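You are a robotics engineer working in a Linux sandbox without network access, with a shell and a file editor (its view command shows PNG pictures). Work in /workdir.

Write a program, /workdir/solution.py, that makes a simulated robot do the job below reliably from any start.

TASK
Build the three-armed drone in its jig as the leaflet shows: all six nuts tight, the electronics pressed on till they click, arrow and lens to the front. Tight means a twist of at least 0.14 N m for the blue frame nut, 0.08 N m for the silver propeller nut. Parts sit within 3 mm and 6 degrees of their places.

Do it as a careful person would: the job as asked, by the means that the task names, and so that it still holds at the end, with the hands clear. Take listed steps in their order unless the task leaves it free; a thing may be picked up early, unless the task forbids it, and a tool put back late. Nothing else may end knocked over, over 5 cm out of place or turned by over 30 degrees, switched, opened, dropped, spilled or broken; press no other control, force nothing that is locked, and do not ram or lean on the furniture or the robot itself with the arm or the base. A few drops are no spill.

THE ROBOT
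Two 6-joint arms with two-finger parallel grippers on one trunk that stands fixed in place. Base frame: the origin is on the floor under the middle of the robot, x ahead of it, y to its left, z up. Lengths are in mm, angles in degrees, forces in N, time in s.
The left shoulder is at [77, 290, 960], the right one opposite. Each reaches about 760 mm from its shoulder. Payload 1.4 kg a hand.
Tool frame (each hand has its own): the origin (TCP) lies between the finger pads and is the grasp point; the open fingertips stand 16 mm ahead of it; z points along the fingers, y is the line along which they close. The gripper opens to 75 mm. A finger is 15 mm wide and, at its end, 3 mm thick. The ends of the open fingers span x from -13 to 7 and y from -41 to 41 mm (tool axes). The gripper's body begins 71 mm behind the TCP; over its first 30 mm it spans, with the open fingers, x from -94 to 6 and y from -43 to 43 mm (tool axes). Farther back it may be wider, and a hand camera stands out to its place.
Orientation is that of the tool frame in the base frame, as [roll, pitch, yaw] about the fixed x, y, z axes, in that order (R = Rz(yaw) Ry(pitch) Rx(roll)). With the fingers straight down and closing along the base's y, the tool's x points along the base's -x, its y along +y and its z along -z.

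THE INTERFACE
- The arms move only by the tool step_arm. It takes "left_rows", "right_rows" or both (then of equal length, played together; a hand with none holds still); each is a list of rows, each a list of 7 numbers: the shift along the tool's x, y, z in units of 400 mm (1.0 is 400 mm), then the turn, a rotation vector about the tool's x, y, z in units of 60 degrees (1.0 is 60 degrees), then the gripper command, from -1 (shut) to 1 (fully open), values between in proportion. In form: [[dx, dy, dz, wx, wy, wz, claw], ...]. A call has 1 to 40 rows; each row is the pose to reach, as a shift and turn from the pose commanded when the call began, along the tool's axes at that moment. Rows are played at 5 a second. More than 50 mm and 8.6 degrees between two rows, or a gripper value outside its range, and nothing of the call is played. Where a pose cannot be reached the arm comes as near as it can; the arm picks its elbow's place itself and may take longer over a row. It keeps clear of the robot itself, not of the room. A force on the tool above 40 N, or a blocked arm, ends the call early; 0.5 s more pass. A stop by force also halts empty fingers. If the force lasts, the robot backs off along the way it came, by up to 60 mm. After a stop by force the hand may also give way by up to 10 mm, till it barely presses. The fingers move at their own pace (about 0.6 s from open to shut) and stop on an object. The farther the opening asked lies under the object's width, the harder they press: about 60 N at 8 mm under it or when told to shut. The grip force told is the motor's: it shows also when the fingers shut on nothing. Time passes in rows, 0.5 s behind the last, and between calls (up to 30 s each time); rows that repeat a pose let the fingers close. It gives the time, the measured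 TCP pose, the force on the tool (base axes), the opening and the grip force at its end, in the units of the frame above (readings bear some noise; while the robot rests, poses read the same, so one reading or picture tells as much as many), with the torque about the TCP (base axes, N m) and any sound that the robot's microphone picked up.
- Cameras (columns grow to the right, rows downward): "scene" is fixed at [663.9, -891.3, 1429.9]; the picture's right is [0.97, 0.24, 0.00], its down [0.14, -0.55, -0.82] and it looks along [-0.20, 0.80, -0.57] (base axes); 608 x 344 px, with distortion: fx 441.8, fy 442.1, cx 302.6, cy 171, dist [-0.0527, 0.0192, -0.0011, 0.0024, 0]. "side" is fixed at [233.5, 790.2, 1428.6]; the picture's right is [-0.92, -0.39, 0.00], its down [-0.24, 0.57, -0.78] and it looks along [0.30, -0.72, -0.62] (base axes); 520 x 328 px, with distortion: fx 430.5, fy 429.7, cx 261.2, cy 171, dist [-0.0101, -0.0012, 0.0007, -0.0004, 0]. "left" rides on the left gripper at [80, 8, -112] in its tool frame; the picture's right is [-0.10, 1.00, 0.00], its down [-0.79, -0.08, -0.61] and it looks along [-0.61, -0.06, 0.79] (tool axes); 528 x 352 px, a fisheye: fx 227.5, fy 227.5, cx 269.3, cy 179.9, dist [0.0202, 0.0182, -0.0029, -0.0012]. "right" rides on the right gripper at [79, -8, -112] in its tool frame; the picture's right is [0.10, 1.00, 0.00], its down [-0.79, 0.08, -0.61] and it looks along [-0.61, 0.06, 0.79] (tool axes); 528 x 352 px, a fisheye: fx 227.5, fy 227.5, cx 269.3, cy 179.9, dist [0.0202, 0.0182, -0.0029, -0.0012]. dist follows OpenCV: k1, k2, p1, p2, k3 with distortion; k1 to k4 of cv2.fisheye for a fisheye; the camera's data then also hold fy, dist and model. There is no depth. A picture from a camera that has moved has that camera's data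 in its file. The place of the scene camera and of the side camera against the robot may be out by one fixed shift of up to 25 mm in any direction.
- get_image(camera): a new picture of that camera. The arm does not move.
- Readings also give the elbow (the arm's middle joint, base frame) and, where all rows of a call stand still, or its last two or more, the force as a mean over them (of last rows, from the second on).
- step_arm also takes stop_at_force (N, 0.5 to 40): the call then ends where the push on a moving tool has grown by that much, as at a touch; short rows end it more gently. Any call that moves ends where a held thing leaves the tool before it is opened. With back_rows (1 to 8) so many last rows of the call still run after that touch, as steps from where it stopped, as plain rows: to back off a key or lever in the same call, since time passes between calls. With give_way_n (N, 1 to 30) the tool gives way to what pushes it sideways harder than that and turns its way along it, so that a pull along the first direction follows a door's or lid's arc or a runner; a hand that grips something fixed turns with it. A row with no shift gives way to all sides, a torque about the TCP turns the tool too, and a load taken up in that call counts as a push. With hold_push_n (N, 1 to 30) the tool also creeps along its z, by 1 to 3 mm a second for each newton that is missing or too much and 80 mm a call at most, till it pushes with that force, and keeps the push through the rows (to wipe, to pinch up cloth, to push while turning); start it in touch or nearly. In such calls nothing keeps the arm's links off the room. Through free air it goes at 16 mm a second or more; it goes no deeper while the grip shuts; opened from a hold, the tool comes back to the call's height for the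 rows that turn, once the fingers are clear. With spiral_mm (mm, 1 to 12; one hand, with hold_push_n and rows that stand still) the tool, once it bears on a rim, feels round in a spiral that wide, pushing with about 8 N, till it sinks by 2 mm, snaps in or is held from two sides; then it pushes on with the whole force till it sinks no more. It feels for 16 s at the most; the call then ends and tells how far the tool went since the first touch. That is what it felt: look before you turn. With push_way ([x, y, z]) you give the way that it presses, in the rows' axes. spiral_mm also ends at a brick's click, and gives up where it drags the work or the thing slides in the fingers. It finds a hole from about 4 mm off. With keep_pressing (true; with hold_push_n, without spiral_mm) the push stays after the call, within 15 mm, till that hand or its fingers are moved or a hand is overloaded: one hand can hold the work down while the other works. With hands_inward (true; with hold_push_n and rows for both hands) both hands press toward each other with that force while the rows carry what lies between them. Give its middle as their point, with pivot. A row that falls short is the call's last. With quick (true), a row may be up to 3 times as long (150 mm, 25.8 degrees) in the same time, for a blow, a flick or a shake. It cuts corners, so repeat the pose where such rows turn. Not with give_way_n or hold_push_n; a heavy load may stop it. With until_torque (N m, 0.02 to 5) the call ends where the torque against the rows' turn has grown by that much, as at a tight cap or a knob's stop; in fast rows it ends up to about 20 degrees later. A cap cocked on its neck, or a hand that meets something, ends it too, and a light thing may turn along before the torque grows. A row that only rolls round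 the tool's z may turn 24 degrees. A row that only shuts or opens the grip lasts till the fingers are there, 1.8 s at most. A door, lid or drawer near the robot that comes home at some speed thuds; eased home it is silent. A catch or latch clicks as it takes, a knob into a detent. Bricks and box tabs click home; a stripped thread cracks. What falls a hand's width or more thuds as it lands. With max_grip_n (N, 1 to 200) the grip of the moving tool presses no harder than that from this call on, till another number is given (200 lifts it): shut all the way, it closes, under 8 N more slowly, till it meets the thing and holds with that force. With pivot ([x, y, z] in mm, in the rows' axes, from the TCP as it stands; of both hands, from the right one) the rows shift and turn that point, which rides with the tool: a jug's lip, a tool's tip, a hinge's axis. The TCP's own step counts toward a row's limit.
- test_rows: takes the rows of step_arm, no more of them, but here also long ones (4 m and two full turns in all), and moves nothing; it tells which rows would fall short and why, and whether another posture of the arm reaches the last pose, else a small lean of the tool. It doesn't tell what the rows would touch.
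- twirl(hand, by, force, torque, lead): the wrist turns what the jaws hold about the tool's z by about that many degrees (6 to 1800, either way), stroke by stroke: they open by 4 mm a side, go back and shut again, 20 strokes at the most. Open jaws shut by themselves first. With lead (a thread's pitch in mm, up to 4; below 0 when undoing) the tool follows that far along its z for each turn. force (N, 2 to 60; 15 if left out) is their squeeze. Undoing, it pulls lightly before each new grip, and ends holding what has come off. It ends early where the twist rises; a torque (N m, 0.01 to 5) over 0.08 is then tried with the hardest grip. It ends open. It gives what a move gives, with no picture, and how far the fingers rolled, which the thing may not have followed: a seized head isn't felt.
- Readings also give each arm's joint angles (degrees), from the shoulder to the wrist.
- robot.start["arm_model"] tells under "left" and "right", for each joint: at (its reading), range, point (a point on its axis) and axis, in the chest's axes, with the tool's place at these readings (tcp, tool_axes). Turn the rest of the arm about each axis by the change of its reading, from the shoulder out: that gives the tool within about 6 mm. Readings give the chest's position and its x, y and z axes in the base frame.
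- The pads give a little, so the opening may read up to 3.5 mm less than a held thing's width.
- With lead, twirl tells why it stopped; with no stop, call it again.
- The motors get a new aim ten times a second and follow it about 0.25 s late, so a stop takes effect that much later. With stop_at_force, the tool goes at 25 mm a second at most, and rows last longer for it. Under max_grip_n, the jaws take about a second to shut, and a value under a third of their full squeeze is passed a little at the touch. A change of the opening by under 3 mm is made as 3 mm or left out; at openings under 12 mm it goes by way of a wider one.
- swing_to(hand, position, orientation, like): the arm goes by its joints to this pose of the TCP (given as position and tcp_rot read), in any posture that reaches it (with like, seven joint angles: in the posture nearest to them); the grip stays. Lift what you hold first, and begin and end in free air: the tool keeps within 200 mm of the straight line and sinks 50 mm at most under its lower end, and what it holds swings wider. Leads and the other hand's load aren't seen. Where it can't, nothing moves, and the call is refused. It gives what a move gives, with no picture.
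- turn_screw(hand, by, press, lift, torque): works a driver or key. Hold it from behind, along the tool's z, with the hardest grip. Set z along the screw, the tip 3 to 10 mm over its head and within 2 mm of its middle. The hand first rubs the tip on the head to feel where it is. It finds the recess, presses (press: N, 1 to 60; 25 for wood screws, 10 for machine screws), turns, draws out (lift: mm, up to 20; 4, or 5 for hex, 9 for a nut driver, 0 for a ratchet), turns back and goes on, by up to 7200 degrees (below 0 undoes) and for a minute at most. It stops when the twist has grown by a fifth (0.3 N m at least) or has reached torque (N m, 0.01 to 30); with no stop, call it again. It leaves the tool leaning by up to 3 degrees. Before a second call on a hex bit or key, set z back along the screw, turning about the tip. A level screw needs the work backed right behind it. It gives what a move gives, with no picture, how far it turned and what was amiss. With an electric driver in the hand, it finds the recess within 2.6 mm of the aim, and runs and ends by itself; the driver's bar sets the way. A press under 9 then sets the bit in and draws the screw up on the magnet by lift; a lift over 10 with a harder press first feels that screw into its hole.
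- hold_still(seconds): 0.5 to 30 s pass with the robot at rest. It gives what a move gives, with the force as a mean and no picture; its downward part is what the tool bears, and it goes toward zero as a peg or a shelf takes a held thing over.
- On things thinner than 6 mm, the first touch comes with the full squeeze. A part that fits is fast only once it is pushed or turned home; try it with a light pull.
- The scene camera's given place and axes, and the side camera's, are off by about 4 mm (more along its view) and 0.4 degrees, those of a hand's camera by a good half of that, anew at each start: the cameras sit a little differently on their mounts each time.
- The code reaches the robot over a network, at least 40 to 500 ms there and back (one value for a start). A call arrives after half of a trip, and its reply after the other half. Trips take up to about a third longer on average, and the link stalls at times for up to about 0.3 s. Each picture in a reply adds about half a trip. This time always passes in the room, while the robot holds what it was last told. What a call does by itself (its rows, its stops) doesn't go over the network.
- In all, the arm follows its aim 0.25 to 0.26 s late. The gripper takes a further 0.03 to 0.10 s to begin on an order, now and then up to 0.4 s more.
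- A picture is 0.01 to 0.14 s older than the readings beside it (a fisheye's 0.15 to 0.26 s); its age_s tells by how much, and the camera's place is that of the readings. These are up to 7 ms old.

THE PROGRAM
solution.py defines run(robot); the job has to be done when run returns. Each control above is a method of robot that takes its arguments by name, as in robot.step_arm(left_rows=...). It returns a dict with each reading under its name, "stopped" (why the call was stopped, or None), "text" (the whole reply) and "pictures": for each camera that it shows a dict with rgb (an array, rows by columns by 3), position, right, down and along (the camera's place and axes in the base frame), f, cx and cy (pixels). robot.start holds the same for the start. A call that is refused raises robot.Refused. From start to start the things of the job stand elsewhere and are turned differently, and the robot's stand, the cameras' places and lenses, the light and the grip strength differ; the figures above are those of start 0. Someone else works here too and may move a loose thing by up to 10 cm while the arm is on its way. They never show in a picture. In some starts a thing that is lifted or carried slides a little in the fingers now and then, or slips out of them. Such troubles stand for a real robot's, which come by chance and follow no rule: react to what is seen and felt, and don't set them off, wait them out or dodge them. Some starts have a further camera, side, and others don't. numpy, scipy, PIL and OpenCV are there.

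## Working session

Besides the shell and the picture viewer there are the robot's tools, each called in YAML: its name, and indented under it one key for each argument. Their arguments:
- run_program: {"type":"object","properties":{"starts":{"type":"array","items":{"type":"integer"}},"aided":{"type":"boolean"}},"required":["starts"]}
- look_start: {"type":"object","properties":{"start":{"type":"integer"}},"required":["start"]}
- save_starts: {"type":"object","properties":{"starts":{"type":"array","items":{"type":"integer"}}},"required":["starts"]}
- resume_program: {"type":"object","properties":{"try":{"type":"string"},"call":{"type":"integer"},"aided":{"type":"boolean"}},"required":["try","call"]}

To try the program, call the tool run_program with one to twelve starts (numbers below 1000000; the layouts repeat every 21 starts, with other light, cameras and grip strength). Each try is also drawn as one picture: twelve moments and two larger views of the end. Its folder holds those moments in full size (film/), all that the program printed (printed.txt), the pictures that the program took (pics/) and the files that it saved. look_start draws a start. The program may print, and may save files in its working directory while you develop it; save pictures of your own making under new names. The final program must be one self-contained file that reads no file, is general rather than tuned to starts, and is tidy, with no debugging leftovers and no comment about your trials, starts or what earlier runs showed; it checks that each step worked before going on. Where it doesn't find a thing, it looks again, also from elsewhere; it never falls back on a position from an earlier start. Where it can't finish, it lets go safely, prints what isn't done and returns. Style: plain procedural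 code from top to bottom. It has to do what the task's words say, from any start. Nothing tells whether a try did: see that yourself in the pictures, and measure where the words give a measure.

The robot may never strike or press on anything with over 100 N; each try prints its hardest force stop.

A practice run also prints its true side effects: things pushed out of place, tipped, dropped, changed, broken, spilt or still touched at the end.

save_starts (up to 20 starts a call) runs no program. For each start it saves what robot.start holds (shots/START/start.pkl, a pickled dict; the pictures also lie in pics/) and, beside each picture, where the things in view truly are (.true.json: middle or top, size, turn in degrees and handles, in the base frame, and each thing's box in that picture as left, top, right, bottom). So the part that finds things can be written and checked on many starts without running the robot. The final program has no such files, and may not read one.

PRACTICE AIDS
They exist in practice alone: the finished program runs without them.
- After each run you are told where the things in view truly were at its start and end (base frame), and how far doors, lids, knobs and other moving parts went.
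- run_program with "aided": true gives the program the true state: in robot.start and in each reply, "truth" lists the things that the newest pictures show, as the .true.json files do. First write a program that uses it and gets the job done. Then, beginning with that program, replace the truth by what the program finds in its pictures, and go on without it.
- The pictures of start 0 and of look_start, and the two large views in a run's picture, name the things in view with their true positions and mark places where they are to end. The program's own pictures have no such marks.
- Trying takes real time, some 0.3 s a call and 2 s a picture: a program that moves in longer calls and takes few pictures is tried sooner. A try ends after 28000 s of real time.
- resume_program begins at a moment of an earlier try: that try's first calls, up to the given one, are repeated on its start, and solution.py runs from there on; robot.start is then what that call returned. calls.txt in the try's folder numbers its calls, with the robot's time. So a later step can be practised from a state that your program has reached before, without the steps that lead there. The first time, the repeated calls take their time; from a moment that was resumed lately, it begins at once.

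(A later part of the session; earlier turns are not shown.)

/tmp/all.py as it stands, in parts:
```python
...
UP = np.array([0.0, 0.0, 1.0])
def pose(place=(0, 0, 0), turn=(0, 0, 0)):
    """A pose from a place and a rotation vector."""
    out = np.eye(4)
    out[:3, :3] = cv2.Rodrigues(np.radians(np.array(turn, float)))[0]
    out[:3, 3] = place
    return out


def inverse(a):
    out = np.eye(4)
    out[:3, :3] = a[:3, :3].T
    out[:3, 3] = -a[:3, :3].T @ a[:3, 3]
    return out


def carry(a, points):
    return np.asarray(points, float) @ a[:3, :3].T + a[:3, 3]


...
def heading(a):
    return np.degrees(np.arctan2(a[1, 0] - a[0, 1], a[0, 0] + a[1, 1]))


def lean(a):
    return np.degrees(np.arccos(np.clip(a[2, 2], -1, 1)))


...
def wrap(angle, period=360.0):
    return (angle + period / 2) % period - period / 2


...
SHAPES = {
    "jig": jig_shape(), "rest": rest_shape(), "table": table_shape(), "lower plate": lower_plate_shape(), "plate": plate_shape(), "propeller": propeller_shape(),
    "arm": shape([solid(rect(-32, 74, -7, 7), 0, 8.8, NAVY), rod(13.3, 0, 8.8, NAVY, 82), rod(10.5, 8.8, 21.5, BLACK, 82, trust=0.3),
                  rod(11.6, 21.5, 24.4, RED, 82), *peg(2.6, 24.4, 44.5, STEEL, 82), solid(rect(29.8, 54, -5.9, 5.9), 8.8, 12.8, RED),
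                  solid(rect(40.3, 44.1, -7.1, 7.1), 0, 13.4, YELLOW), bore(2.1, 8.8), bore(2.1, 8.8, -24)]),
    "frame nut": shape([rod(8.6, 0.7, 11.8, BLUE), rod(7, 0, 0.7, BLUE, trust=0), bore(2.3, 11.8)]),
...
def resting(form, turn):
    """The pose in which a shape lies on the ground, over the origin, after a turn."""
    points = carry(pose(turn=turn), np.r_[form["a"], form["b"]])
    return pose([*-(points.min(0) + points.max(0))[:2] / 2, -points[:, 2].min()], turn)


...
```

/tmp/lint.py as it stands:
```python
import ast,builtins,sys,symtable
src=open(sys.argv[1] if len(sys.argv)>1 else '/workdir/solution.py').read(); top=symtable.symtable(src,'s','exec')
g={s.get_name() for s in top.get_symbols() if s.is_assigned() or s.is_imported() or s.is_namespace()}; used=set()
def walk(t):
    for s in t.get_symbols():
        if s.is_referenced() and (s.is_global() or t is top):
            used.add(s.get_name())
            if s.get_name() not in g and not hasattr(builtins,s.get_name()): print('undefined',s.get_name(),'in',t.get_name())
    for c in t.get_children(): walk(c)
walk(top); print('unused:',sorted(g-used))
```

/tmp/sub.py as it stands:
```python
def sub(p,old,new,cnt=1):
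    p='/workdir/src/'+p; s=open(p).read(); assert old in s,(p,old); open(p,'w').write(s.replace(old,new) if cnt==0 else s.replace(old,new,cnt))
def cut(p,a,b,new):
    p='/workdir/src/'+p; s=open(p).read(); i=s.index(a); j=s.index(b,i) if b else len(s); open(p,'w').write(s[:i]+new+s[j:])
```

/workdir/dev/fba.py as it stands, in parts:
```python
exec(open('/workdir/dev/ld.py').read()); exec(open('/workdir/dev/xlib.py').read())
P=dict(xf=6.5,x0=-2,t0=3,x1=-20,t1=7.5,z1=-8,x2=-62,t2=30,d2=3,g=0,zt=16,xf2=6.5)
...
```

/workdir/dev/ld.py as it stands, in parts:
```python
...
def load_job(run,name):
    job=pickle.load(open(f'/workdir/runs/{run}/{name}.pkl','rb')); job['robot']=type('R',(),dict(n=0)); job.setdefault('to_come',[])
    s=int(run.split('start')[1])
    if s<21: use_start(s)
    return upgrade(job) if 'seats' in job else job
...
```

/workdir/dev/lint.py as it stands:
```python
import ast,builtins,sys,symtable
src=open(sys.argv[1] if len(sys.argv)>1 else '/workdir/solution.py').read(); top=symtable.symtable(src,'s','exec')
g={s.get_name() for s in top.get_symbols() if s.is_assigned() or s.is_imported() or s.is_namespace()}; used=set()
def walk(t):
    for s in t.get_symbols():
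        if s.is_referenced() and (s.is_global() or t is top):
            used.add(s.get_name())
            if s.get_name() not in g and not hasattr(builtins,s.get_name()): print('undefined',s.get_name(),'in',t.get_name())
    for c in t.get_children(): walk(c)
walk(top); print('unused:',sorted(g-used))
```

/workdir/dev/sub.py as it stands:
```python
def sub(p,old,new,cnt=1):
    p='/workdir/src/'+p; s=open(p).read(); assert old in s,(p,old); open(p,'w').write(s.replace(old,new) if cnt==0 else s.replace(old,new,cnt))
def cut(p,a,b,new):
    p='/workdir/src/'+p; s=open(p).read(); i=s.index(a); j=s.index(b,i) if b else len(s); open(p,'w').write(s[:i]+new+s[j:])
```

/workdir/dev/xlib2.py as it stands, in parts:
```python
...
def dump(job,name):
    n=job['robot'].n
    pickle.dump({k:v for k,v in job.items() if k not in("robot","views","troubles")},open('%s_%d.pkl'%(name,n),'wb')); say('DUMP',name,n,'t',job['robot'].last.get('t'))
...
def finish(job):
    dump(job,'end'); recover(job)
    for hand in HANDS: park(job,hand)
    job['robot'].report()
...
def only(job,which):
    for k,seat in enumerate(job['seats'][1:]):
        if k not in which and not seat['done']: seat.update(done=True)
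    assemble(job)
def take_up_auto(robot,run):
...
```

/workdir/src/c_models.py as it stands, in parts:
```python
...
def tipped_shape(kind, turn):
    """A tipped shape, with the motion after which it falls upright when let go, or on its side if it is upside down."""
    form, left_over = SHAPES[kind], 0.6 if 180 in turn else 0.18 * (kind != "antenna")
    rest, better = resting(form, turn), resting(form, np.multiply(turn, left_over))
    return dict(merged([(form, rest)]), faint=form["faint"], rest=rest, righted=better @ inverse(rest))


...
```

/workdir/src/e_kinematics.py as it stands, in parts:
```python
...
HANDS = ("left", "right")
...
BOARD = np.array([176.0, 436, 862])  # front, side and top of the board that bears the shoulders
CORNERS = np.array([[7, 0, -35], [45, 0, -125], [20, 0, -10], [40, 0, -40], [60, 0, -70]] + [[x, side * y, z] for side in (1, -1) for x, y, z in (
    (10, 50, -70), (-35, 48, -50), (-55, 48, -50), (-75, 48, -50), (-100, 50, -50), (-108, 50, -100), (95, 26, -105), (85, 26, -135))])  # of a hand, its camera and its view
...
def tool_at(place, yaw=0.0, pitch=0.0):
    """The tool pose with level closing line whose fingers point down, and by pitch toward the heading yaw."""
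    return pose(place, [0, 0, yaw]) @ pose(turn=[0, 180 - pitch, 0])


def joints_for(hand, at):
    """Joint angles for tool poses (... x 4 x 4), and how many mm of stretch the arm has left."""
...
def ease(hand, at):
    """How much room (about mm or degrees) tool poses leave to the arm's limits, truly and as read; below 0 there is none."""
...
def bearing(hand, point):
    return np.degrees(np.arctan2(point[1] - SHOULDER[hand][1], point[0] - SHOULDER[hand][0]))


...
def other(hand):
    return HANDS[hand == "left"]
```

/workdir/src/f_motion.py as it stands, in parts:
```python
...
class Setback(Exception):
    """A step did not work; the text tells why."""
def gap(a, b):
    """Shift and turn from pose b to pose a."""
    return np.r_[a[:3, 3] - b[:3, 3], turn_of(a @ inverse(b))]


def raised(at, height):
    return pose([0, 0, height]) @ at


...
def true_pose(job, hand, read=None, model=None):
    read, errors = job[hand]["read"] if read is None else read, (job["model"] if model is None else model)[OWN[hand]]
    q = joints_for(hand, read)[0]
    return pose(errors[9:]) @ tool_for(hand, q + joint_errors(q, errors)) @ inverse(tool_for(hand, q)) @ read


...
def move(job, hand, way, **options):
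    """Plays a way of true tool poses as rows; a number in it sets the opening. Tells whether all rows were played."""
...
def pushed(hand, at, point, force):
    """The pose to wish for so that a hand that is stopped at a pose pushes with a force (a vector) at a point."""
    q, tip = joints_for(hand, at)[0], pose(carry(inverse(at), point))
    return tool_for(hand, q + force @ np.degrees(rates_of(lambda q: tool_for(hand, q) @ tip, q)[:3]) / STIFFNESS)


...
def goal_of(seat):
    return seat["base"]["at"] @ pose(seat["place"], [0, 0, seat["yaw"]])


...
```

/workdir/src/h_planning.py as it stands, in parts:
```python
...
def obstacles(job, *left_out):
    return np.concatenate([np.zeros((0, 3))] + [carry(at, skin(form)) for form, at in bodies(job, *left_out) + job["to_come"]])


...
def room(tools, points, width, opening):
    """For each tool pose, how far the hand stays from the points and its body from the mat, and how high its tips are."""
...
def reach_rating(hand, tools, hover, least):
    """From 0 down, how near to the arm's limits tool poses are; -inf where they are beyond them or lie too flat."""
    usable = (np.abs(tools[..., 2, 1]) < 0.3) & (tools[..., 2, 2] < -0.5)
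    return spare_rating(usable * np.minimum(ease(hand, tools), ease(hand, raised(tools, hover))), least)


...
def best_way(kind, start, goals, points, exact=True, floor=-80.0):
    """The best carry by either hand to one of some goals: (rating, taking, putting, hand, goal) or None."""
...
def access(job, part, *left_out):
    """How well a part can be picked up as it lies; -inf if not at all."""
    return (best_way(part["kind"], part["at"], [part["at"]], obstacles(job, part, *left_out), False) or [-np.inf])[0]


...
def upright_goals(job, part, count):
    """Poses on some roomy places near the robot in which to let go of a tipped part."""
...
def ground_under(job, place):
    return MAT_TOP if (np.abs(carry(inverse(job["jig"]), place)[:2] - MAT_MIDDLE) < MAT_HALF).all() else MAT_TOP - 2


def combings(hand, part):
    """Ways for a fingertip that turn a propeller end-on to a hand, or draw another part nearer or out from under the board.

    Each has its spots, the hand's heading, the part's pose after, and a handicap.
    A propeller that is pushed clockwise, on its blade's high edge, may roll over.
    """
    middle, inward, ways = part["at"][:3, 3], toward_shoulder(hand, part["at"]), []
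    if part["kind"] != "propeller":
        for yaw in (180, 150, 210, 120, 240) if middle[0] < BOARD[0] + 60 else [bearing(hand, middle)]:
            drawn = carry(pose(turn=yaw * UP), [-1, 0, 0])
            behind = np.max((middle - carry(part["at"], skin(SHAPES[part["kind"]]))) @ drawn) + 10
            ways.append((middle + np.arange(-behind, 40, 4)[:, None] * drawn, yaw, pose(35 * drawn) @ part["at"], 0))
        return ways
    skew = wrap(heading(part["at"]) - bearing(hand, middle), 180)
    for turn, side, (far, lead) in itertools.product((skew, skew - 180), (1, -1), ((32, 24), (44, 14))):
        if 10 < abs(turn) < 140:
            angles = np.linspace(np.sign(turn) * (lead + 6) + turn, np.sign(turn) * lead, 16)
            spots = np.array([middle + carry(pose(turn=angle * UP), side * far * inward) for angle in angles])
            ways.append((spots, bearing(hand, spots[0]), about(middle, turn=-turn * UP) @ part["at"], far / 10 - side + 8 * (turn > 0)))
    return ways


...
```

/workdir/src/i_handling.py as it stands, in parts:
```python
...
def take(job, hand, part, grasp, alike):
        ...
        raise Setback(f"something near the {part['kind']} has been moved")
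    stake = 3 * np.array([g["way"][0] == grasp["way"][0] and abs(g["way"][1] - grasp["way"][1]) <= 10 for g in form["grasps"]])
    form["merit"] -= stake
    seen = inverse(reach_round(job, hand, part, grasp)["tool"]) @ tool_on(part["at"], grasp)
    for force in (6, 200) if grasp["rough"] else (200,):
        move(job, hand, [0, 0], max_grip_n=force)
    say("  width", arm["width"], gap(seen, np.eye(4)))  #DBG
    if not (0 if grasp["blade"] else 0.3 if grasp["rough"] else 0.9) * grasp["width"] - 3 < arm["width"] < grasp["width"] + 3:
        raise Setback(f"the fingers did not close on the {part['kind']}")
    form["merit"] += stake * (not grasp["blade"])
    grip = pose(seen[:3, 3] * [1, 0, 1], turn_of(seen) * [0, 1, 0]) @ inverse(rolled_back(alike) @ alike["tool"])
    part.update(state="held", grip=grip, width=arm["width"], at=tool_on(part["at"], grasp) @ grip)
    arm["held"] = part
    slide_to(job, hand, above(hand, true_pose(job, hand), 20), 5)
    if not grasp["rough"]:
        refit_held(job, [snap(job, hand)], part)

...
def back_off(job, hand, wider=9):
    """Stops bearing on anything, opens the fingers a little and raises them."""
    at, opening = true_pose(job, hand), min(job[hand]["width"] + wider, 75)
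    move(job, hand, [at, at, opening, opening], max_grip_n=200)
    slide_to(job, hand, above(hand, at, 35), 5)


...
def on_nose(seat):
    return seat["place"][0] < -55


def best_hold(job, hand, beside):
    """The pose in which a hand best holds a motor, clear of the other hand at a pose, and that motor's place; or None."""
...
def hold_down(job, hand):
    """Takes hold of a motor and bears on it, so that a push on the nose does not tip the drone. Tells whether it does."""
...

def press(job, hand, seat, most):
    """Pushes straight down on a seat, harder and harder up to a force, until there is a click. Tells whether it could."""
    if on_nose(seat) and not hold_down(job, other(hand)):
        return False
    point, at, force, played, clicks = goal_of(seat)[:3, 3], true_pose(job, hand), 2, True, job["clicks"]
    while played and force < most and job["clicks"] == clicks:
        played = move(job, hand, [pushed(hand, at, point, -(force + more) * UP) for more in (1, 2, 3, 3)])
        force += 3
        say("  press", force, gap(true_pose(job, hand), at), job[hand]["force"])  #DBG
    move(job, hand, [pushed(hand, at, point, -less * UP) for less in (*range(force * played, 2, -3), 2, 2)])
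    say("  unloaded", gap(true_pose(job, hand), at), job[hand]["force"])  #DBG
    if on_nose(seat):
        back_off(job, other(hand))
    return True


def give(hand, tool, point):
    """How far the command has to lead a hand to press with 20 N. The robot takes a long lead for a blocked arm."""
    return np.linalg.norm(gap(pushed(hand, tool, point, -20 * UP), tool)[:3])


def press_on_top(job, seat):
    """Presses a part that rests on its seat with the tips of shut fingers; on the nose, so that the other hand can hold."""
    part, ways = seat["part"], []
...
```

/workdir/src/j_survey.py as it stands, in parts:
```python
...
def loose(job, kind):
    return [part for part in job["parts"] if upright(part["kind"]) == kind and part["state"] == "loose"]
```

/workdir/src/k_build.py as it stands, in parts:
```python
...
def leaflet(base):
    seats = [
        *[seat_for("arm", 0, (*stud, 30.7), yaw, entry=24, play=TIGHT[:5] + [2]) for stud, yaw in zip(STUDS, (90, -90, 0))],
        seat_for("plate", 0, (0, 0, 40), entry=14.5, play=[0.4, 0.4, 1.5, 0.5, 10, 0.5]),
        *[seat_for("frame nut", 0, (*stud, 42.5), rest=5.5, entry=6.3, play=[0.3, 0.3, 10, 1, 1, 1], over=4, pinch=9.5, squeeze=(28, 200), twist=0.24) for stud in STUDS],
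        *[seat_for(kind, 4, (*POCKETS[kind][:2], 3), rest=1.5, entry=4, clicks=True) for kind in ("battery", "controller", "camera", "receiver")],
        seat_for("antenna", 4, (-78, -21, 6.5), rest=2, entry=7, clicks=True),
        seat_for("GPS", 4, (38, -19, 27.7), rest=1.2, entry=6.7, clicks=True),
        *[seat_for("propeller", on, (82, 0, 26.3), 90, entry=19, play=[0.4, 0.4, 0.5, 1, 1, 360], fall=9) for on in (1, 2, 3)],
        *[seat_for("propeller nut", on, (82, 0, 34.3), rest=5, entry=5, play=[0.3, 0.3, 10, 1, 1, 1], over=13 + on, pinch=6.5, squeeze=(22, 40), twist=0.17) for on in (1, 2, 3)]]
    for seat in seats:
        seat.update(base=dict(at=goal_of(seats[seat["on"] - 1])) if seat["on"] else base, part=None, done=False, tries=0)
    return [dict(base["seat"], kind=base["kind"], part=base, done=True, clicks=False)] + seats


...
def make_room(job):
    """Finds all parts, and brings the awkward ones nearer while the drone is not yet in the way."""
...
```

```bash
cd /workdir; cat > /tmp/t3.py <<'EOF'
exec(open('/workdir/dev/ld.py').read())
job=load_job('051_start50','seat0_73')
cam=loose(job,'camera')[0]; cam['at']=pose([68,-210,0])@cam['at']
part=[p for p in loose(job,'frame nut') if p['at'][0,3]<200][0]
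points=obstacles(job,part)
for hand in HANDS:
  for spots,yaw,after,h in combings(hand,part):
    then=access(job,dict(part,at=after),part); res=[]
    for roll,pitch in itertools.product((90,-90,70,-70,45,-45,20,-20,0),range(11,60,2)):
        tip = tool_at(2.5 * UP, yaw, pitch) @ pose(turn=roll * UP) @ pose([-1, 0, -15])
        tools = np.array([pose([*spot[:2], ground_under(job, spot)]) @ tip for spot in spots])
        q,st=joints_for(hand,tools)
        b=(np.abs(tools[..., None, :3, 3] + CORNERS @ tools[..., :3, :3].swapaxes(-1, -2)) - BOARD).max(-1).min(-1).min()
        res.append((round(ease(hand,tools).min(),1),round(b,1),round(room(raised(tools[::3], 5), points + 5 * UP, 0, 0)[0].min(),1),roll,pitch,q[0].round().tolist()))
    print(hand,yaw,round(then,1),spots[0]); 
    for r in sorted(res,reverse=True)[:3]: print('   ',r)
EOF
python /tmp/t3.py | sed 's/np.float64//g'
```

```text
left 180 -7.5 [162.25 110.78 742.04]
    ((7.7), (7.7), (-17.4), 90, 59, [-29.0, 57.0, 110.0, 69.0, 65.0, -106.0])
    ((7.2), (7.2), (-18.0), 90, 57, [-30.0, 55.0, 112.0, 67.0, 66.0, -107.0])
    ((6.7), (6.7), (-5.0), -90, 55, [-43.0, 58.0, 98.0, 70.0, 56.0, 62.0])
left 150 -9.4 [164.8  120.09 742.04]
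    ((-0.0), (0.8), (-7.5), 70, 55, [-41.0, 56.0, 102.0, 77.0, 81.0, -116.0])
    ((-0.5), (0.5), (-5.3), 70, 53, [-41.0, 54.0, 104.0, 75.0, 81.0, -117.0])
    ((-1.0), (0.2), (-4.4), 70, 51, [-41.0, 52.0, 106.0, 72.0, 81.0, -117.0])
left 210 -6.2 [164.83 101.48 742.04]
    ((6.3), (6.3), (-13.4), -45, 59, [-33.0, 46.0, 119.0, 53.0, 40.0, 90.0])
    ((3.8), (3.8), (-11.5), -45, 57, [-34.0, 44.0, 120.0, 50.0, 41.0, 87.0])
    ((1.4), (1.4), (-17.5), -70, 59, [-32.0, 50.0, 114.0, 53.0, 41.0, 65.0])
left 120 -inf [171.63 126.88 742.04]
    ((-15.2), (-14.9), (4.2), 45, 55, [-53.0, 55.0, 98.0, 81.0, 96.0, -131.0])
    ((-15.4), (-14.4), (1.7), 45, 57, [-53.0, 57.0, 96.0, 83.0, 96.0, -131.0])
    ((-15.5), (-14.0), (-0.8), 45, 59, [-53.0, 59.0, 94.0, 86.0, 96.0, -131.0])
left 240 -18.9 [171.61  94.65 742.04]
    ((-14.1), (-14.1), (-9.1), -45, 59, [-26.0, 34.0, 143.0, 10.0, 31.0, 53.0])
    ((-14.5), (-14.5), (-5.4), -45, 57, [-27.0, 32.0, 144.0, 9.0, 33.0, 51.0])
    ((-14.9), (-14.9), (-2.0), -45, 55, [-28.0, 31.0, 144.0, 8.0, 35.0, 49.0])
right 180 -7.5 [162.25 110.78 742.04]
    ((-15.9), (6.7), (-5.0), -90, 55, [56.0, 74.0, 61.0, 85.0, 132.0, 130.0])
    ((-15.9), (6.2), (-3.3), -90, 53, [56.0, 71.0, 64.0, 82.0, 131.0, 132.0])
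    ((-16.6), (-14.6), (-9.4), 0, 49, [63.0, 67.0, 60.0, 81.0, 132.0, -128.0])
right 150 -9.4 [164.8  120.09 742.04]
    ((6.3), (6.3), (-5.6), 45, 59, [57.0, 61.0, 79.0, 44.0, 149.0, -50.0])
    ((3.7), (3.7), (-2.8), 45, 57, [58.0, 60.0, 80.0, 43.0, 147.0, -49.0])
    ((1.3), (1.3), (-8.8), 70, 59, [56.0, 66.0, 73.0, 47.0, 149.0, -27.0])
right 210 -6.2 [164.83 101.48 742.04]
    ((-16.5), (-14.9), (15.0), -90, 31, [63.0, 66.0, 61.0, 79.0, 106.0, 119.0])
    ((-17.9), (-11.9), (14.7), -90, 33, [63.0, 68.0, 57.0, 83.0, 107.0, 118.0])
    ((-17.9), (-17.9), (15.0), -90, 29, [63.0, 64.0, 65.0, 76.0, 105.0, 120.0])
right 120 -inf [171.63 126.88 742.04]
    ((-14.0), (-14.0), (-0.8), 45, 59, [57.0, 46.0, 117.0, -20.0, 140.0, -0.0])
    ((-14.4), (-14.4), (1.7), 45, 57, [58.0, 46.0, 116.0, -17.0, 138.0, -1.0])
    ((-14.9), (-14.9), (4.2), 45, 55, [58.0, 45.0, 115.0, -14.0, 136.0, -2.0])
right 240 -18.9 [171.61  94.65 742.04]
    ((-24.1), (-24.1), (15.0), -70, 27, [67.0, 68.0, 55.0, 84.0, 93.0, 116.0])
    ((-25.3), (-25.3), (15.0), -70, 25, [67.0, 65.0, 60.0, 80.0, 93.0, 117.0])
    ((-26.5), (-26.5), (15.0), -70, 23, [67.0, 62.0, 64.0, 77.0, 93.0, 117.0])
```

```bash
cd /workdir; cat > /tmp/e4.py <<'EOF'
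exec(open('/workdir/dev/sub.py').read())
sub('h_planning.py','''        for yaw in (180, 150, 210, 120, 240) if middle[0] < BOARD[0] + 60 else [bearing(hand, middle)]:
''','''        for yaw, far in itertools.product((180, 165, 195) if middle[0] < BOARD[0] + 60 else [bearing(hand, middle)], (36, 24, 16)):
''')
sub('h_planning.py','''np.arange(-behind, 40, 4)[:, None] * drawn, yaw, pose(35 * drawn) @ part["at"], 0))''','''np.arange(-behind, far + 14 - behind, 4)[:, None] * drawn, yaw, pose(far * drawn) @ part["at"], 0))''')
EOF
python /tmp/e4.py; python /tmp/t1.py 2>&1 | sed -n '21,40p'
```

```text
HARD frame nut -inf -inf [180.93 110.78]
  RESTAGE camera [256.56 125.57] -> [324.41 -85.28] right -1.1795796040165927 (0, 0, 0, 7.5)
True 9.08428168296814
HARD frame nut -inf -inf [180.93 110.78]
  COMB left [180.93 110.78] [173.9  109.78 753.94] [209.9  109.78 753.94] 51.0 5.2949813448667555
True 5.257146596908569
HARD propeller nut -6.94 0.6 [577.82  -7.46]
  RESTAGE propeller nut [577.82  -7.46] -> [264.17  23.73] right 0.8783319565839314 (0, 345, 31, 5.5)
True 8.459312915802002
HARD frame nut -2.97 3.4 [302.52   2.63]
  RESTAGE frame nut [302.52   2.63] -> [377.69 164.85] left 3.4 (0, 195, 10, 5.5)
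True 4.993723392486572
False 2.2286536693573
L17
None
(np.float64(-5.124368148953468), 'left', array([396.25, -96.81, 742.  ])) -2.5598607748674476 3.192176342010498
  RESTAGE controller [385.71 151.82] -> [382.78 -68.86] left 5.4 (0, 0, 10, 7.5)
True
L18
lower plate [424.41 320.63 742.91] 
```

```bash
cd /workdir; cat > /tmp/t4.py <<'EOF'
exec(open('/workdir/dev/ld.py').read())
import glob,time,re
class Did(Exception): pass
def park(job,hand): pass
def travel(job,hand,at,*a): raise Did(hand,at)
seen=set()
for f in sorted(glob.glob('/workdir/runs/05[01]_start*/seat12_*.pkl'),reverse=True)+sorted(glob.glob('/workdir/runs/04*_start*/seat12_*.pkl'),reverse=True):
    run=f.split('/')[-2]; L=int(run.split('start')[1])%21
    if L in seen: continue
    seen.add(L)
    job=load_job(run,f.split('/')[-1][:-4]); out=[]
    say=lambda *a:None
    for k in (9,11,7):
        seat=job['seats'][k+1]; t=time.time()
        try: press_on_top(job,seat)
        except Did as d:
            hand,at=d.args; tool=raised(at,-30); top=goal_of(seat)[:3,3]
            out.append('%s %s pitch %d yaw %d give %d %.0fs'%(seat['kind'],hand,180-lean(at),wrap(heading(at@pose(turn=[0,180,0]))-bearing(hand,top)),give(hand,tool,top),time.time()-t))
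        except Setback as e: out.append(str(e))
    print(L,run,out,flush=True)
EOF
python /tmp/t4.py
```

```text
18 051_start81 ['camera left pitch 0 yaw 74 give 40 0s', 'antenna left pitch 50 yaw -30 give 115 2s', 'battery left pitch 0 yaw -59 give 41 0s']
14 051_start35 ['camera left pitch 10 yaw 0 give 64 0s', 'antenna left pitch 20 yaw -29 give 81 0s', 'battery left pitch 10 yaw 0 give 70 0s']
13 051_start34 ['camera right pitch 0 yaw 89 give 62 0s', 'antenna right pitch 10 yaw -44 give 55 0s', 'battery right pitch 10 yaw -60 give 65 0s']
12 051_start33 ['camera left pitch 10 yaw 0 give 63 0s', 'antenna left pitch 20 yaw -45 give 78 0s', 'battery left pitch 10 yaw -14 give 70 0s']
9 051_start30 ['camera left pitch 10 yaw 14 give 71 0s', 'antenna left pitch 20 yaw -29 give 87 0s', 'battery left pitch 20 yaw -44 give 89 0s']
5 051_start26 ['camera left pitch 10 yaw 0 give 64 0s', 'antenna left pitch 20 yaw -30 give 81 0s', 'battery left pitch 10 yaw 0 give 70 0s']
4 051_start25 ['camera right pitch 10 yaw -75 give 60 0s', 'antenna right pitch 10 yaw -30 give 55 0s', 'battery right pitch 10 yaw -44 give 64 0s']
2 051_start23 ['camera left pitch 10 yaw 0 give 63 0s', 'antenna left pitch 20 yaw -45 give 78 0s', 'battery left pitch 10 yaw -14 give 70 0s']
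1 051_start22 ['camera left pitch 10 yaw 0 give 63 0s', 'antenna left pitch 20 yaw -60 give 74 0s', 'battery left pitch 10 yaw -14 give 70 0s']
0 051_start21 ['camera left pitch 10 yaw 0 give 64 0s', 'antenna left pitch 20 yaw -44 give 78 0s', 'battery left pitch 10 yaw 0 give 71 0s']
7 046_start7 ['camera left pitch 10 yaw 0 give 57 0s', 'antenna left pitch 10 yaw 14 give 59 0s', 'battery left pitch 10 yaw -29 give 64 0s']
17 046_start38 ['camera left pitch 10 yaw 0 give 66 0s', 'antenna left pitch 20 yaw -44 give 80 0s', 'battery left pitch 20 yaw -59 give 82 0s']
6 046_start27 ['camera left pitch 10 yaw 0 give 63 0s', 'antenna left pitch 20 yaw -44 give 77 0s', 'battery left pitch 10 yaw 0 give 70 0s']
19 046_start19 ['camera left pitch 10 yaw 0 give 63 0s', 'antenna left pitch 20 yaw -44 give 77 0s', 'battery left pitch 20 yaw -44 give 82 0s']
15 046_start15 ['camera right pitch 10 yaw -45 give 65 0s', 'antenna right pitch 10 yaw 0 give 60 0s', 'battery right pitch 10 yaw 0 give 70 0s']
11 046_start11 ['camera right pitch 10 yaw -44 give 65 0s', 'antenna right pitch 10 yaw -15 give 60 0s', 'battery right pitch 10 yaw -14 give 70 0s']
10 046_start10 ['camera right pitch 0 yaw 89 give 63 0s', 'antenna right pitch 10 yaw -44 give 56 0s', 'battery right pitch 10 yaw -45 give 65 0s']
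```

```bash
cd /workdir; sed -n '/DUMP seat9/,/DUMP seat12/p' runs/051_start81/log.txt | grep -E "PLAN|SETBACK|HEARD|DUMP|press|TOP|hold|unloaded" | grep -v "\['stops so far: [0-9]*'\]" | cut -c1-200 | awk 'NR<=75'
```

```text
DUMP seat9 657 t 1475.2
PLAN camera left 3.4 True (0, 0, 10, 5.5) [366.54 270.99]
DUMP held9 669 t 1499.7
  hold left 0 51.71 15.0
TOP PRESS right
  hold left 0 56.45 14.92
  holding lag [-8.06 -3.71 21.43 -0.79  2.16 -0.11] F [-1.8 -0.7 12. ] T [ 0.05 -0.03 -0.03] w 21.6
  press 5 [-1.31  0.51 -3.03 -0.35  0.17 -0.1 ] [0.9 0.6 4.6]
  press 8 [-1.91  0.39 -5.87 -0.09  0.03 -0.1 ] [-0.6 -0.8  7.2]
HEARD 702 1562.6 ['stops so far: 1', 'stopped in row 4 (right hand): the arm was blocked (hand on something outside); the commanded pose is now the measured one']
  press 11 [ 2.65  6.83  2.47  1.95 -1.16 -0.27] [ 0.7 -0.5  0.6]
  unloaded [ 0.41  1.33 -2.85  0.66 -0.44 -0.18] [0.7 1.4 1. ]
  hold left 0 51.55 15.0
TOP PRESS right
  hold left 0 51.45 15.0
  holding lag [ 3.25  1.19 16.66  0.3  -0.7   0.01] F [-0.2  0.6 14.5] T [-0.11  0.03  0.  ] w 21.6
  press 5 [-2.2  -0.59 -2.18 -0.37  0.34  0.15] [ 0.9 -0.1  5.4]
  press 8 [-3.29 -0.94 -3.54 -0.46  0.38  0.05] [2.3 3.  7.1]
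HEARD 722 1600.1 ['stops so far: 2', 'stopped in row 4 (right hand): the arm was blocked (hand on something outside); the commanded pose is now the measured one']
  press 11 [ 2.25  5.43  4.55  1.72 -0.77 -0.26] [ 0.3  0.5 -0.3]
  unloaded [-0.4  -0.03 -0.87 -0.09  0.03 -0.2 ] [-0.9 -0.3  1.8]
TOP PRESS left
  press 5 [ 0.1  0.1 -0.2  0.  -0.  -0. ] [0.4 0.1 5.4]
  press 8 [-0.2  -0.61 -0.5   0.   -0.   -0.1 ] [0.4 1.1 9.3]
  press 11 [ 0.1   0.3  -0.81  0.09  0.1  -0.1 ] [ 1.   0.4 11.3]
  press 14 [-0.21  0.2  -1.3   0.   -0.   -0.  ] [-0.4 -0.2 15. ]
  press 17 [-0.3  -0.21 -1.5   0.09  0.11  0.  ] [-0.1  0.1 15. ]
  press 20 [-0.3  -0.21 -1.9   0.09  0.1  -0.1 ] [ 0.6  0.2 20.6]
  press 23 [-0.19  0.1  -2.21 -0.02  0.3  -0.  ] [-0.4  0.1 23.1]
  press 26 [-0.3   0.3  -2.6  -0.01  0.2  -0.  ] [-0.1 -0.3 25.8]
  press 29 [-0.69 -0.51 -2.91 -0.02  0.39 -0.1 ] [-0.2  0.8 27.1]
  press 32 [-1.2  -0.32 -3.82  0.27  0.51 -0.1 ] [-0.7  0.9 29.6]
  unloaded [-0.6   0.29 -0.01  0.09  0.1   0.  ] [-1.4 -0.4  2.5]
TOP PRESS left
  press 5 [ 0.49  0.21 -0.2   0.1  -0.1   0.  ] [-0.6  1.1  5.1]
  press 8 [ 0.5  -0.19 -0.51  0.1   0.1   0.  ] [-1.1  0.1  8.6]
  press 11 [ 0.6  -0.19 -0.8   0.1  -0.   -0.1 ] [ 1.  -0.6 11.3]
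  press 14 [ 0.5   0.31 -1.1   0.    0.1  -0.  ] [-0.4  0.2 12.5]
  press 17 [ 0.39  0.41 -1.6   0.    0.1  -0.  ] [ 0.6  0.6 16.5]
  press 20 [ 0.29  0.61 -2.01  0.1   0.2   0.  ] [-1.5  0.1 18.7]
  press 23 [ 0.29  0.01 -2.1   0.1   0.1   0.  ] [ 1.2 -0.6 21.8]
  press 26 [ 0.3   0.01 -2.41  0.01  0.3  -0.  ] [-0.4 -0.9 23.5]
  press 29 [-0.7  -0.21 -3.    0.01  0.3  -0.  ] [ 0.4 -0.7 26.6]
  press 32 [-0.81  0.69 -3.61  0.11  0.39  0.  ] [-0.2 -0.4 29.5]
  unloaded [-0.01  0.2   0.11 -0.   -0.2   0.  ] [-0.3 -0.3  2.3]
DUMP seat10 765 t 1677.4
PLAN receiver left -0.8 True (0, 180, 20, 2.5) [439.98 357.28]
DUMP held10 776 t 1695.1
  press 5 [-0.19 -0.    0.21 -0.2   0.07 -0.05] [ 0.6 -0.1  5.7]
  press 8 [-0.68 -0.81 -0.49 -0.28  0.28 -0.1 ] [0.3 1.  6. ]
  press 11 [-0.97 -0.92 -0.99 -0.35  0.35 -0.1 ] [ 0.5 -0.5  9.8]
  press 14 [-1.46 -0.63 -1.68 -0.5   0.62 -0.16] [-1.   0.2 13. ]
  press 17 [-2.74 -2.45 -2.28 -0.45  0.81 -0.37] [-2.3 -0.8 16.5]
  press 20 [-3.25 -1.96 -2.58 -0.45  0.81 -0.27] [-0.2 -0.3 18.1]
  press 23 [-5.54 -1.2  -4.37 -0.67  1.15 -0.03] [ 0.8  0.2 20.8]
  unloaded [-0.2   0.4   0.61 -0.19 -0.06 -0.19] [ 0.6 -0.2  3.7]
TOP PRESS left
  press 5 [-0.3   0.7  -0.61  0.17  0.15  0.01] [ 0.4 -0.7  4.4]
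  press 8 [-0.42  1.09 -1.11  0.31 -0.01  0.11] [1.2 0.9 8.9]
  press 11 [-0.5   1.29 -1.43  0.27  0.43  0.01] [-0.3  0.5 10.9]
  press 14 [ 0.19  1.   -1.92  0.3   0.21 -0.09] [-0.3 -0.6 12.9]
HEARD 818 1773.5 ['heard: snap', 'stops so far: 2']
  press 17 [-1.02  1.98 -2.93  0.46  0.36  0.02] [ 0.4 -0.6 15.1]
  unloaded [-0.51  0.39 -1.01  0.26  0.11 -0.09] [0.  0.8 3.3]
DUMP seat11 820 t 1778.0
PLAN antenna left 5.4 True (0, 0, 10, 7.5) [385.03 250.6 ]
DUMP held11 829 t 1790.8
  hold left 0 69.63 15.0
TOP PRESS right
  hold left 0 69.11 15.0
  holding lag [ 3.17  1.82 17.04  0.16 -0.59 -0.  ] F [-0.6 -0.2 11.7] T [-0.05  0.01 -0.01] w 21.6
  press 5 [-1.53 -0.58 -4.42 -0.25  0.37  0.33] [-0.2  2.1  3.9]
  press 8 [-6.13 -1.23 -8.12 -0.74  1.27  0.42] [0.3 2.  7.3]
  press 11 [ -7.93  -1.79 -10.44  -1.02   1.58   0.76] [-1.3  1.3  9.5]
  press 14 [-37.93 -52.5  -96.86 -14.91   9.58   0.83] [1.1 3.7 2.2]
```

```bash
cd /workdir; cat > /tmp/t5.py <<'EOF'
exec(open('/workdir/dev/ld.py').read())
say=lambda *a:None
job=load_job('051_start81','seat12_981')
seat=job['seats'][12]; part=seat['part']
top, points = carry(part["at"], [0, 0, SHAPES[part["kind"]]["a"][:, 2].max()]), obstacles(job, part)
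print(top,[carry(s["part"]["at"], [82, 0, 18]) for s in job["seats"] if s["kind"] == "arm"])
for hand in HANDS:
  for yaw in range(-105,106,15):
    row=[]
    for pitch in range(-20,51,10):
        t=tool_at(top, bearing(hand, top) + yaw, pitch) @ pose([-1 - 6 * np.tanh(pitch / 8), 0, -15])
        r=reach_rating(hand,t,30,8)
        row.append('   .   ' if r==-np.inf else '%3d%s%3d'%(give(hand,t,top),'H' if best_hold(job,other(hand),t) else ' ',room(t[None],points,0,0)[0][0]))
    print(hand,'%4d'%yaw,' | '.join(row))
EOF
python /tmp/t5.py
```

```text
[385.99 249.03 840.84] [array([335.66, 409.54, 791.88]), array([517.32, 235.18, 791.58]), array([525.33, 425.73, 791.84])]
left -105  61  15 |  57  15 |  52  15 |  46  15 |  41  15 |    .    |    .    |    .   
left  -90  56  15 |  50  15 |  47  15 |  46  15 |  45  15 |  46  15 |  50  15 |    .   
left  -75  54  15 |  46  15 |  44  15 |  45  15 |  50  15 |  54  15 |  58  15 |  62  15
left  -60  56  15 |  45  15 |  41  15 |  45  15 |  54  15 |  64  15 |  71  15 |  75  15
left  -45  59  15 |  44  15 |  39  15 |  44  15 |  59  15 |  74  15 |  87  15 |  94  15
left  -30    .    |  45  15 |  37  15 |  44  15 |  62  15 |  83  15 | 102  15 | 115H 15
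left  -15    .    |  46  15 |  37  15 |  44  15 |  64  15 |  89  15 | 113  15 | 132H 15
left    0    .    |  46  15 |  36  15 |  44  15 |  65  15 |  91  15 | 117  15 | 139  15
left   15    .    |  46  15 |  37  15 |  44  15 |  64  15 |  89  15 | 113  15 | 132  15
left   30    .    |  45  15 |  37  15 |  44  15 |  62  15 |  83  15 | 102  15 | 115  15
left   45  59  15 |  44  15 |  39  15 |  44  15 |  59  15 |  74  15 |  87  15 |  94  15
left   60  56  15 |  45  15 |  41  15 |  45  15 |  54  15 |  64  15 |  71  15 |  75  15
left   75  54  15 |  46  15 |  44  15 |  45  15 |  50  15 |  54  15 |  58  15 |  62  15
left   90  56  15 |  50  15 |  47  15 |  46  15 |  45  15 |  46  15 |  50  15 |    .   
left  105  61  15 |  57  15 |  52  15 |  46  15 |  41  15 |    .    |    .    |    .   
right -105    .    |    .    |    .    |    .    |    .    |    .    |    .    |    .   
right  -90    .    |    .    |    .    |    .    |    .    |    .    |    .    |    .   
right  -75    .    |    .    |    .    |    .    |    .    |    .    |    .    |    .   
right  -60    .    |    .    |    .    |    .    |    .    |    .    |    .    |    .   
right  -45    .    |    .    |    .    |    .    |    .    |    .    |    .    |    .   
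right  -30    .    |    .    |    .    |    .    |    .    |    .    |    .    | 182H 15
right  -15    .    |    .    |    .    |    .    |    .    |    .    |    .    | 194H 15
right    0    .    |    .    |    .    |    .    |    .    |    .    |    .    | 199H 15
right   15    .    |    .    |    .    |    .    |    .    |    .    |    .    | 194H 15
right   30    .    |    .    |    .    |    .    |    .    |    .    |    .    | 182H 15
right   45    .    |    .    |    .    |    .    |    .    |    .    |    .    |    .   
right   60    .    |    .    |    .    |    .    |    .    |    .    |    .    |    .   
right   75    .    |    .    |    .    |    .    |    .    |    .    |    .    |    .   
right   90    .    |    .    |    .    |    .    |    .    |    .    |    .    |    .   
right  105    .    |    .    |    .    |    .    |    .    |    .    |    .    |    .   
```

```bash
cd /workdir; cat > /tmp/e5.py <<'EOF'
exec(open('/workdir/dev/sub.py').read())
cut('i_handling.py','def press(job','def give(','''def press(job, hand, seat, most):
    """Pushes down on a seat, harder and harder up to a force, until there is a click. Tells whether it could.

    On the nose the other hand holds the drone down; where it cannot, the tall antenna is pushed aslant, toward the jig's posts.
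    """
    point, way, held = goal_of(seat)[:3, 3], -UP, on_nose(seat) and hold_down(job, other(hand))
    at, force, played, clicks = true_pose(job, hand), 2, True, job["clicks"]
    if on_nose(seat) and not held:
        if seat["kind"] != "antenna":
            return False
        point, way = carry(at, [1, 0, 12]), 0.25 * job["jig"][:3, 0] - UP
    while played and force < most and job["clicks"] == clicks:
        played = move(job, hand, [pushed(hand, at, point, (force + more) * way) for more in (1, 2, 3, 3)])
        force += 3
        say("  press", force, gap(true_pose(job, hand), at), job[hand]["force"])  #DBG
    move(job, hand, [pushed(hand, at, point, less * way) for less in (*range(force * played, 2, -3), 2, 2)])
    say("  unloaded", gap(true_pose(job, hand), at), job[hand]["force"])  #DBG
    if held:
        back_off(job, other(hand))
    return True


''')
EOF
python /tmp/e5.py
cat > /tmp/t6.py <<'EOF'
exec(open('/workdir/dev/ld.py').read())
say=lambda *a:None
job=load_job('051_start21','seat12_717')
part=loose(job,'GPS')[0]; place=part['at'][:3,3]; print(place)
for kind,turn in (('GPS',(0,180,0)),('controller',(0,180,0)),('camera',(0,180,0))):
  for lo in (0.6,0.53,0.5,0.45):
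    name=f"{kind}, tipped by {turn}"; form=SHAPES[name]
    form['righted']=resting(SHAPES[kind],np.multiply(turn,lo))@inverse(form['rest'])
    out=[]
    for yaw in (0,90,180,270):
        part.update(kind=name,at=pose([420,-150,742],yaw*UP))
        job['parts']=[p for p in job['parts'] if p['state']!='loose' or p is part]
        w=best_way(name,part['at'],upright_goals(job,part,3),obstacles(job,part),False,-40)
        out.append(w and (round(w[0],1),w[1]['name']))
    print(kind,lo,out)
EOF
python /tmp/t6.py | sed 's/np.float64//g'
```

```text
[687.55 -39.38 742.06]
GPS 0.6 [((-27.6), (24, 345, -20, 2.5)), None, ((-1.6), (0, -180, 43, 5.5)), ((-0.6), (0, 0, -20, 5.5))]
GPS 0.53 [None, None, ((-11.1), (0, -180, 52, 2.5)), ((-9.5), (0, -180, 52, 2.5))]
GPS 0.5 [None, None, ((-33.6), (13, 180, 56, 2.5)), ((-31.7), (13, 180, 56, 2.5))]
GPS 0.45 [None, None, None, None]
controller 0.6 [None, None, ((-3.6), (0, -180, 40, 2.5)), ((-3.6), (0, -180, 43, 2.5))]
controller 0.53 [None, None, ((-9.4), (0, -180, 52, 2.5)), ((-7.9), (0, -180, 52, 2.5))]
controller 0.5 [None, None, ((-22.5), (0, -180, 54, 2.5)), ((-20.7), (0, -180, 54, 2.5))]
controller 0.45 [None, None, None, None]
camera 0.6 [((-18.1), (26, 345, -20, 7.5)), None, ((0.5), (0, -180, 46, 7.5)), ((0.9), (0, -180, 46, 7.5))]
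camera 0.53 [None, None, ((-14.4), (0, -180, 54, 2.5)), ((-12.8), (0, -180, 54, 2.5))]
camera 0.5 [None, None, ((-32.6), (15, 180, 56, 2.5)), ((-30.7), (15, 180, 56, 2.5))]
camera 0.45 [None, None, None, None]
```

```bash
cd /workdir; cat > /tmp/e6.py <<'EOF'
exec(open('/workdir/dev/sub.py').read())
sub('c_models.py','0.6 if 180 in turn else','(0.53 if kind == "GPS" else 0.6) if 180 in turn else')
sub('i_handling.py','''        raise Setback(f"the fingers did not close on the {part['kind']}")''','''        job["in_vain"] += [part] * (not grasp["rough"])
        raise Setback(f"the fingers did not close on the {part['kind']}")''')
EOF
python /tmp/e6.py
cat > dev/x52.py <<'EOF'

def run(robot):
    try:
        job=take_up_auto(robot,'051')
        k=next(i for i,s in enumerate(job['seats'][1:]) if not s['done'])
        for s in job['seats']: s['tries']=0
        if k==0: make_room(job); dump(job,'room'); [say('LOOSE',p['kind'],p['at'][:3,3],access(job,p)) for p in job['parts'] if p['state']=='loose']
        else: only(job,{9:(9,10,11,12),3:(3,),12:(12,),6:(6,),18:(18,)}[k])
        finish(job)
    except Exception:
        say(__import__('traceback').format_exc())
EOF
./mk.sh; python dev/lint.py; python dev/smoke.py 039_start0 130 | tail -3; ./mk.sh dev/x52.py; head -3 runs/051_start81/calls.txt; grep -n "^ *657 \|^ *656 \|^ *658 " runs/051_start81/calls.txt; grep "DUMP seat9" runs/051_start81/log.txt;  grep -n "^ *7[234] " runs/051_start50/calls.txt; grep "DUMP seat0" runs/051_start50/log.txt
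```

```text
unused: ['finish', 'json', 'of', 'only', 'opening_moves', 'resume', 'run', 'take_up_auto', 'tipped_shape', 'tr', 'truth_parts']
Setback: the arm is not where it was.
smoke ok
1 1.9 s step_arm
2 5.3 s step_arm
3 5.5 s get_image
656:656 1475.4 s get_image
657:657 1475.7 s get_image
658:658 1483.1 s step_arm
DUMP seat9 657 t 1475.2
72:72 175.3 s step_arm
73:73 175.4 s get_image
74:74 182.5 s step_arm
DUMP seat0 73 t 175.3
```

resume_program:
  try: "051_start50"
  call: 73
  aided: true

```text
start 50: the program ran to its end; ended at 385 s after 75 calls; force stops 0; side effects: none; picture: runs/052_start50/film.png
truly, at the start (base frame, mm): motor arm middle [491.0, -201.0, 764.0], turned -38.0 degrees; orange propeller middle [674.0, -184.0, 744.0], turned 84.0 degrees; motor arm middle [557.0, -174.0, 764.0], turned -46.0 degrees; orange propeller middle [698.0, 43.0, 746.0], turned -53.0 degrees; motor arm middle [579.0, -98.0, 764.0], turned -54.0 degrees; orange propeller middle [391.0, -86.0, 746.0], turned 90.0 degrees; upper frame plate middle [264.0, 424.0, 760.0], turned -49.0 degrees; blue frame nut middle [181.0, 111.0, 748.0], turned -44.0 degrees; blue frame nut middle [303.0, 3.0, 748.0], turned -65.0 degrees; blue frame nut middle [261.0, -23.0, 748.0], turned -13.0 degrees; silver propeller nut middle [523.0, 26.0, 751.0], turned -44.0 degrees; silver propeller nut middle [579.0, -7.0, 751.0], turned -42.0 degrees; silver propeller nut middle [595.0, 135.0, 751.0], turned -77.0 degrees; flight controller middle [431.0, 197.0, 749.0], turned -127.0 degrees; flight battery middle [397.0, 269.0, 751.0], turned 0.0 degrees; nose camera middle [252.0, 126.0, 752.0], turned -87.0 degrees
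truly, at the end (base frame, mm): motor arm middle [491.0, -201.0, 764.0], turned -38.0 degrees; orange propeller middle [674.0, -184.0, 744.0], turned 84.0 degrees; motor arm middle [557.0, -174.0, 764.0], turned -46.0 degrees; orange propeller middle [698.0, 43.0, 746.0], turned -53.0 degrees; motor arm middle [579.0, -98.0, 764.0], turned -54.0 degrees; orange propeller middle [391.0, -86.0, 746.0], turned 90.0 degrees; upper frame plate middle [264.0, 424.0, 760.0], turned -49.0 degrees; blue frame nut middle [216.0, 109.0, 748.0], turned -45.0 degrees; blue frame nut middle [379.0, 165.0, 748.0], turned 103.0 degrees; blue frame nut middle [261.0, -23.0, 748.0], turned -13.0 degrees; silver propeller nut middle [465.0, 248.0, 751.0], turned 60.0 degrees; silver propeller nut middle [267.0, 24.0, 751.0], turned 17.0 degrees; silver propeller nut middle [595.0, 135.0, 751.0], turned -77.0 degrees; flight controller middle [431.0, 197.0, 749.0], turned -127.0 degrees; flight battery middle [397.0, 269.0, 751.0], turned 0.0 degrees; nose camera middle [325.0, -86.0, 752.0], turned -45.0 degrees
```

resume_program:
  try: "051_start81"
  call: 657
  aided: true

```text
start 81: the program ran to its end; ended at 1849 s after 197 calls; force stops 0; side effects: none; picture: runs/053_start81/film.png
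truly, at the start (base frame, mm): motor arm middle [461.0, 86.0, 764.0], turned -32.0 degrees; orange propeller middle [659.0, 272.0, 746.0], turned -41.0 degrees; motor arm middle [557.0, 104.0, 764.0], turned -46.0 degrees; orange propeller middle [802.0, 248.0, 746.0], turned 152.0 degrees; motor arm middle [629.0, 195.0, 764.0], turned -18.0 degrees; orange propeller middle [705.0, 93.0, 746.0], turned -143.0 degrees; upper frame plate middle [122.0, 518.0, 760.0], turned 151.0 degrees; blue frame nut middle [246.0, 357.0, 748.0], turned -16.0 degrees; blue frame nut middle [331.0, 184.0, 748.0], turned -59.0 degrees; blue frame nut middle [266.0, 279.0, 748.0], turned -71.0 degrees; silver propeller nut middle [473.0, 435.0, 751.0], turned -40.0 degrees; silver propeller nut middle [551.0, 366.0, 751.0], turned -48.0 degrees; silver propeller nut middle [565.0, 451.0, 751.0], turned -25.0 degrees; flight controller middle [295.0, 337.0, 749.0], turned 148.0 degrees; flight battery middle [340.0, 524.0, 751.0], turned 53.0 degrees; nose camera middle [353.0, 232.0, 752.0], turned 73.0 degrees
truly, at the end (base frame, mm): motor arm middle [372.0, 372.0, 795.0], turned 133.0 degrees; orange propeller middle [659.0, 272.0, 746.0], turned -41.0 degrees; motor arm middle [479.0, 267.0, 795.0], turned -43.0 degrees; orange propeller middle [401.0, 593.0, 746.0], turned -91.0 degrees; motor arm middle [491.0, 386.0, 795.0], turned 45.0 degrees; orange propeller middle [696.0, 90.0, 746.0], turned -67.0 degrees; upper frame plate middle [419.0, 313.0, 801.0], turned -45.0 degrees; blue frame nut middle [469.0, 364.0, 792.0], turned -81.0 degrees; blue frame nut middle [393.0, 349.0, 792.0], turned -85.0 degrees; blue frame nut middle [455.0, 287.0, 792.0], turned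 -100.0 degrees; silver propeller nut middle [399.0, 455.0, 751.0], turned -60.0 degrees; silver propeller nut middle [387.0, 495.0, 751.0], turned 67.0 degrees; silver propeller nut middle [429.0, 510.0, 751.0], turned -99.0 degrees; flight controller middle [426.0, 319.0, 793.0], turned -45.0 degrees; flight battery middle [395.0, 288.0, 795.0], turned -44.0 degrees; nose camera middle [363.0, 264.0, 797.0], turned -45.0 degrees
```

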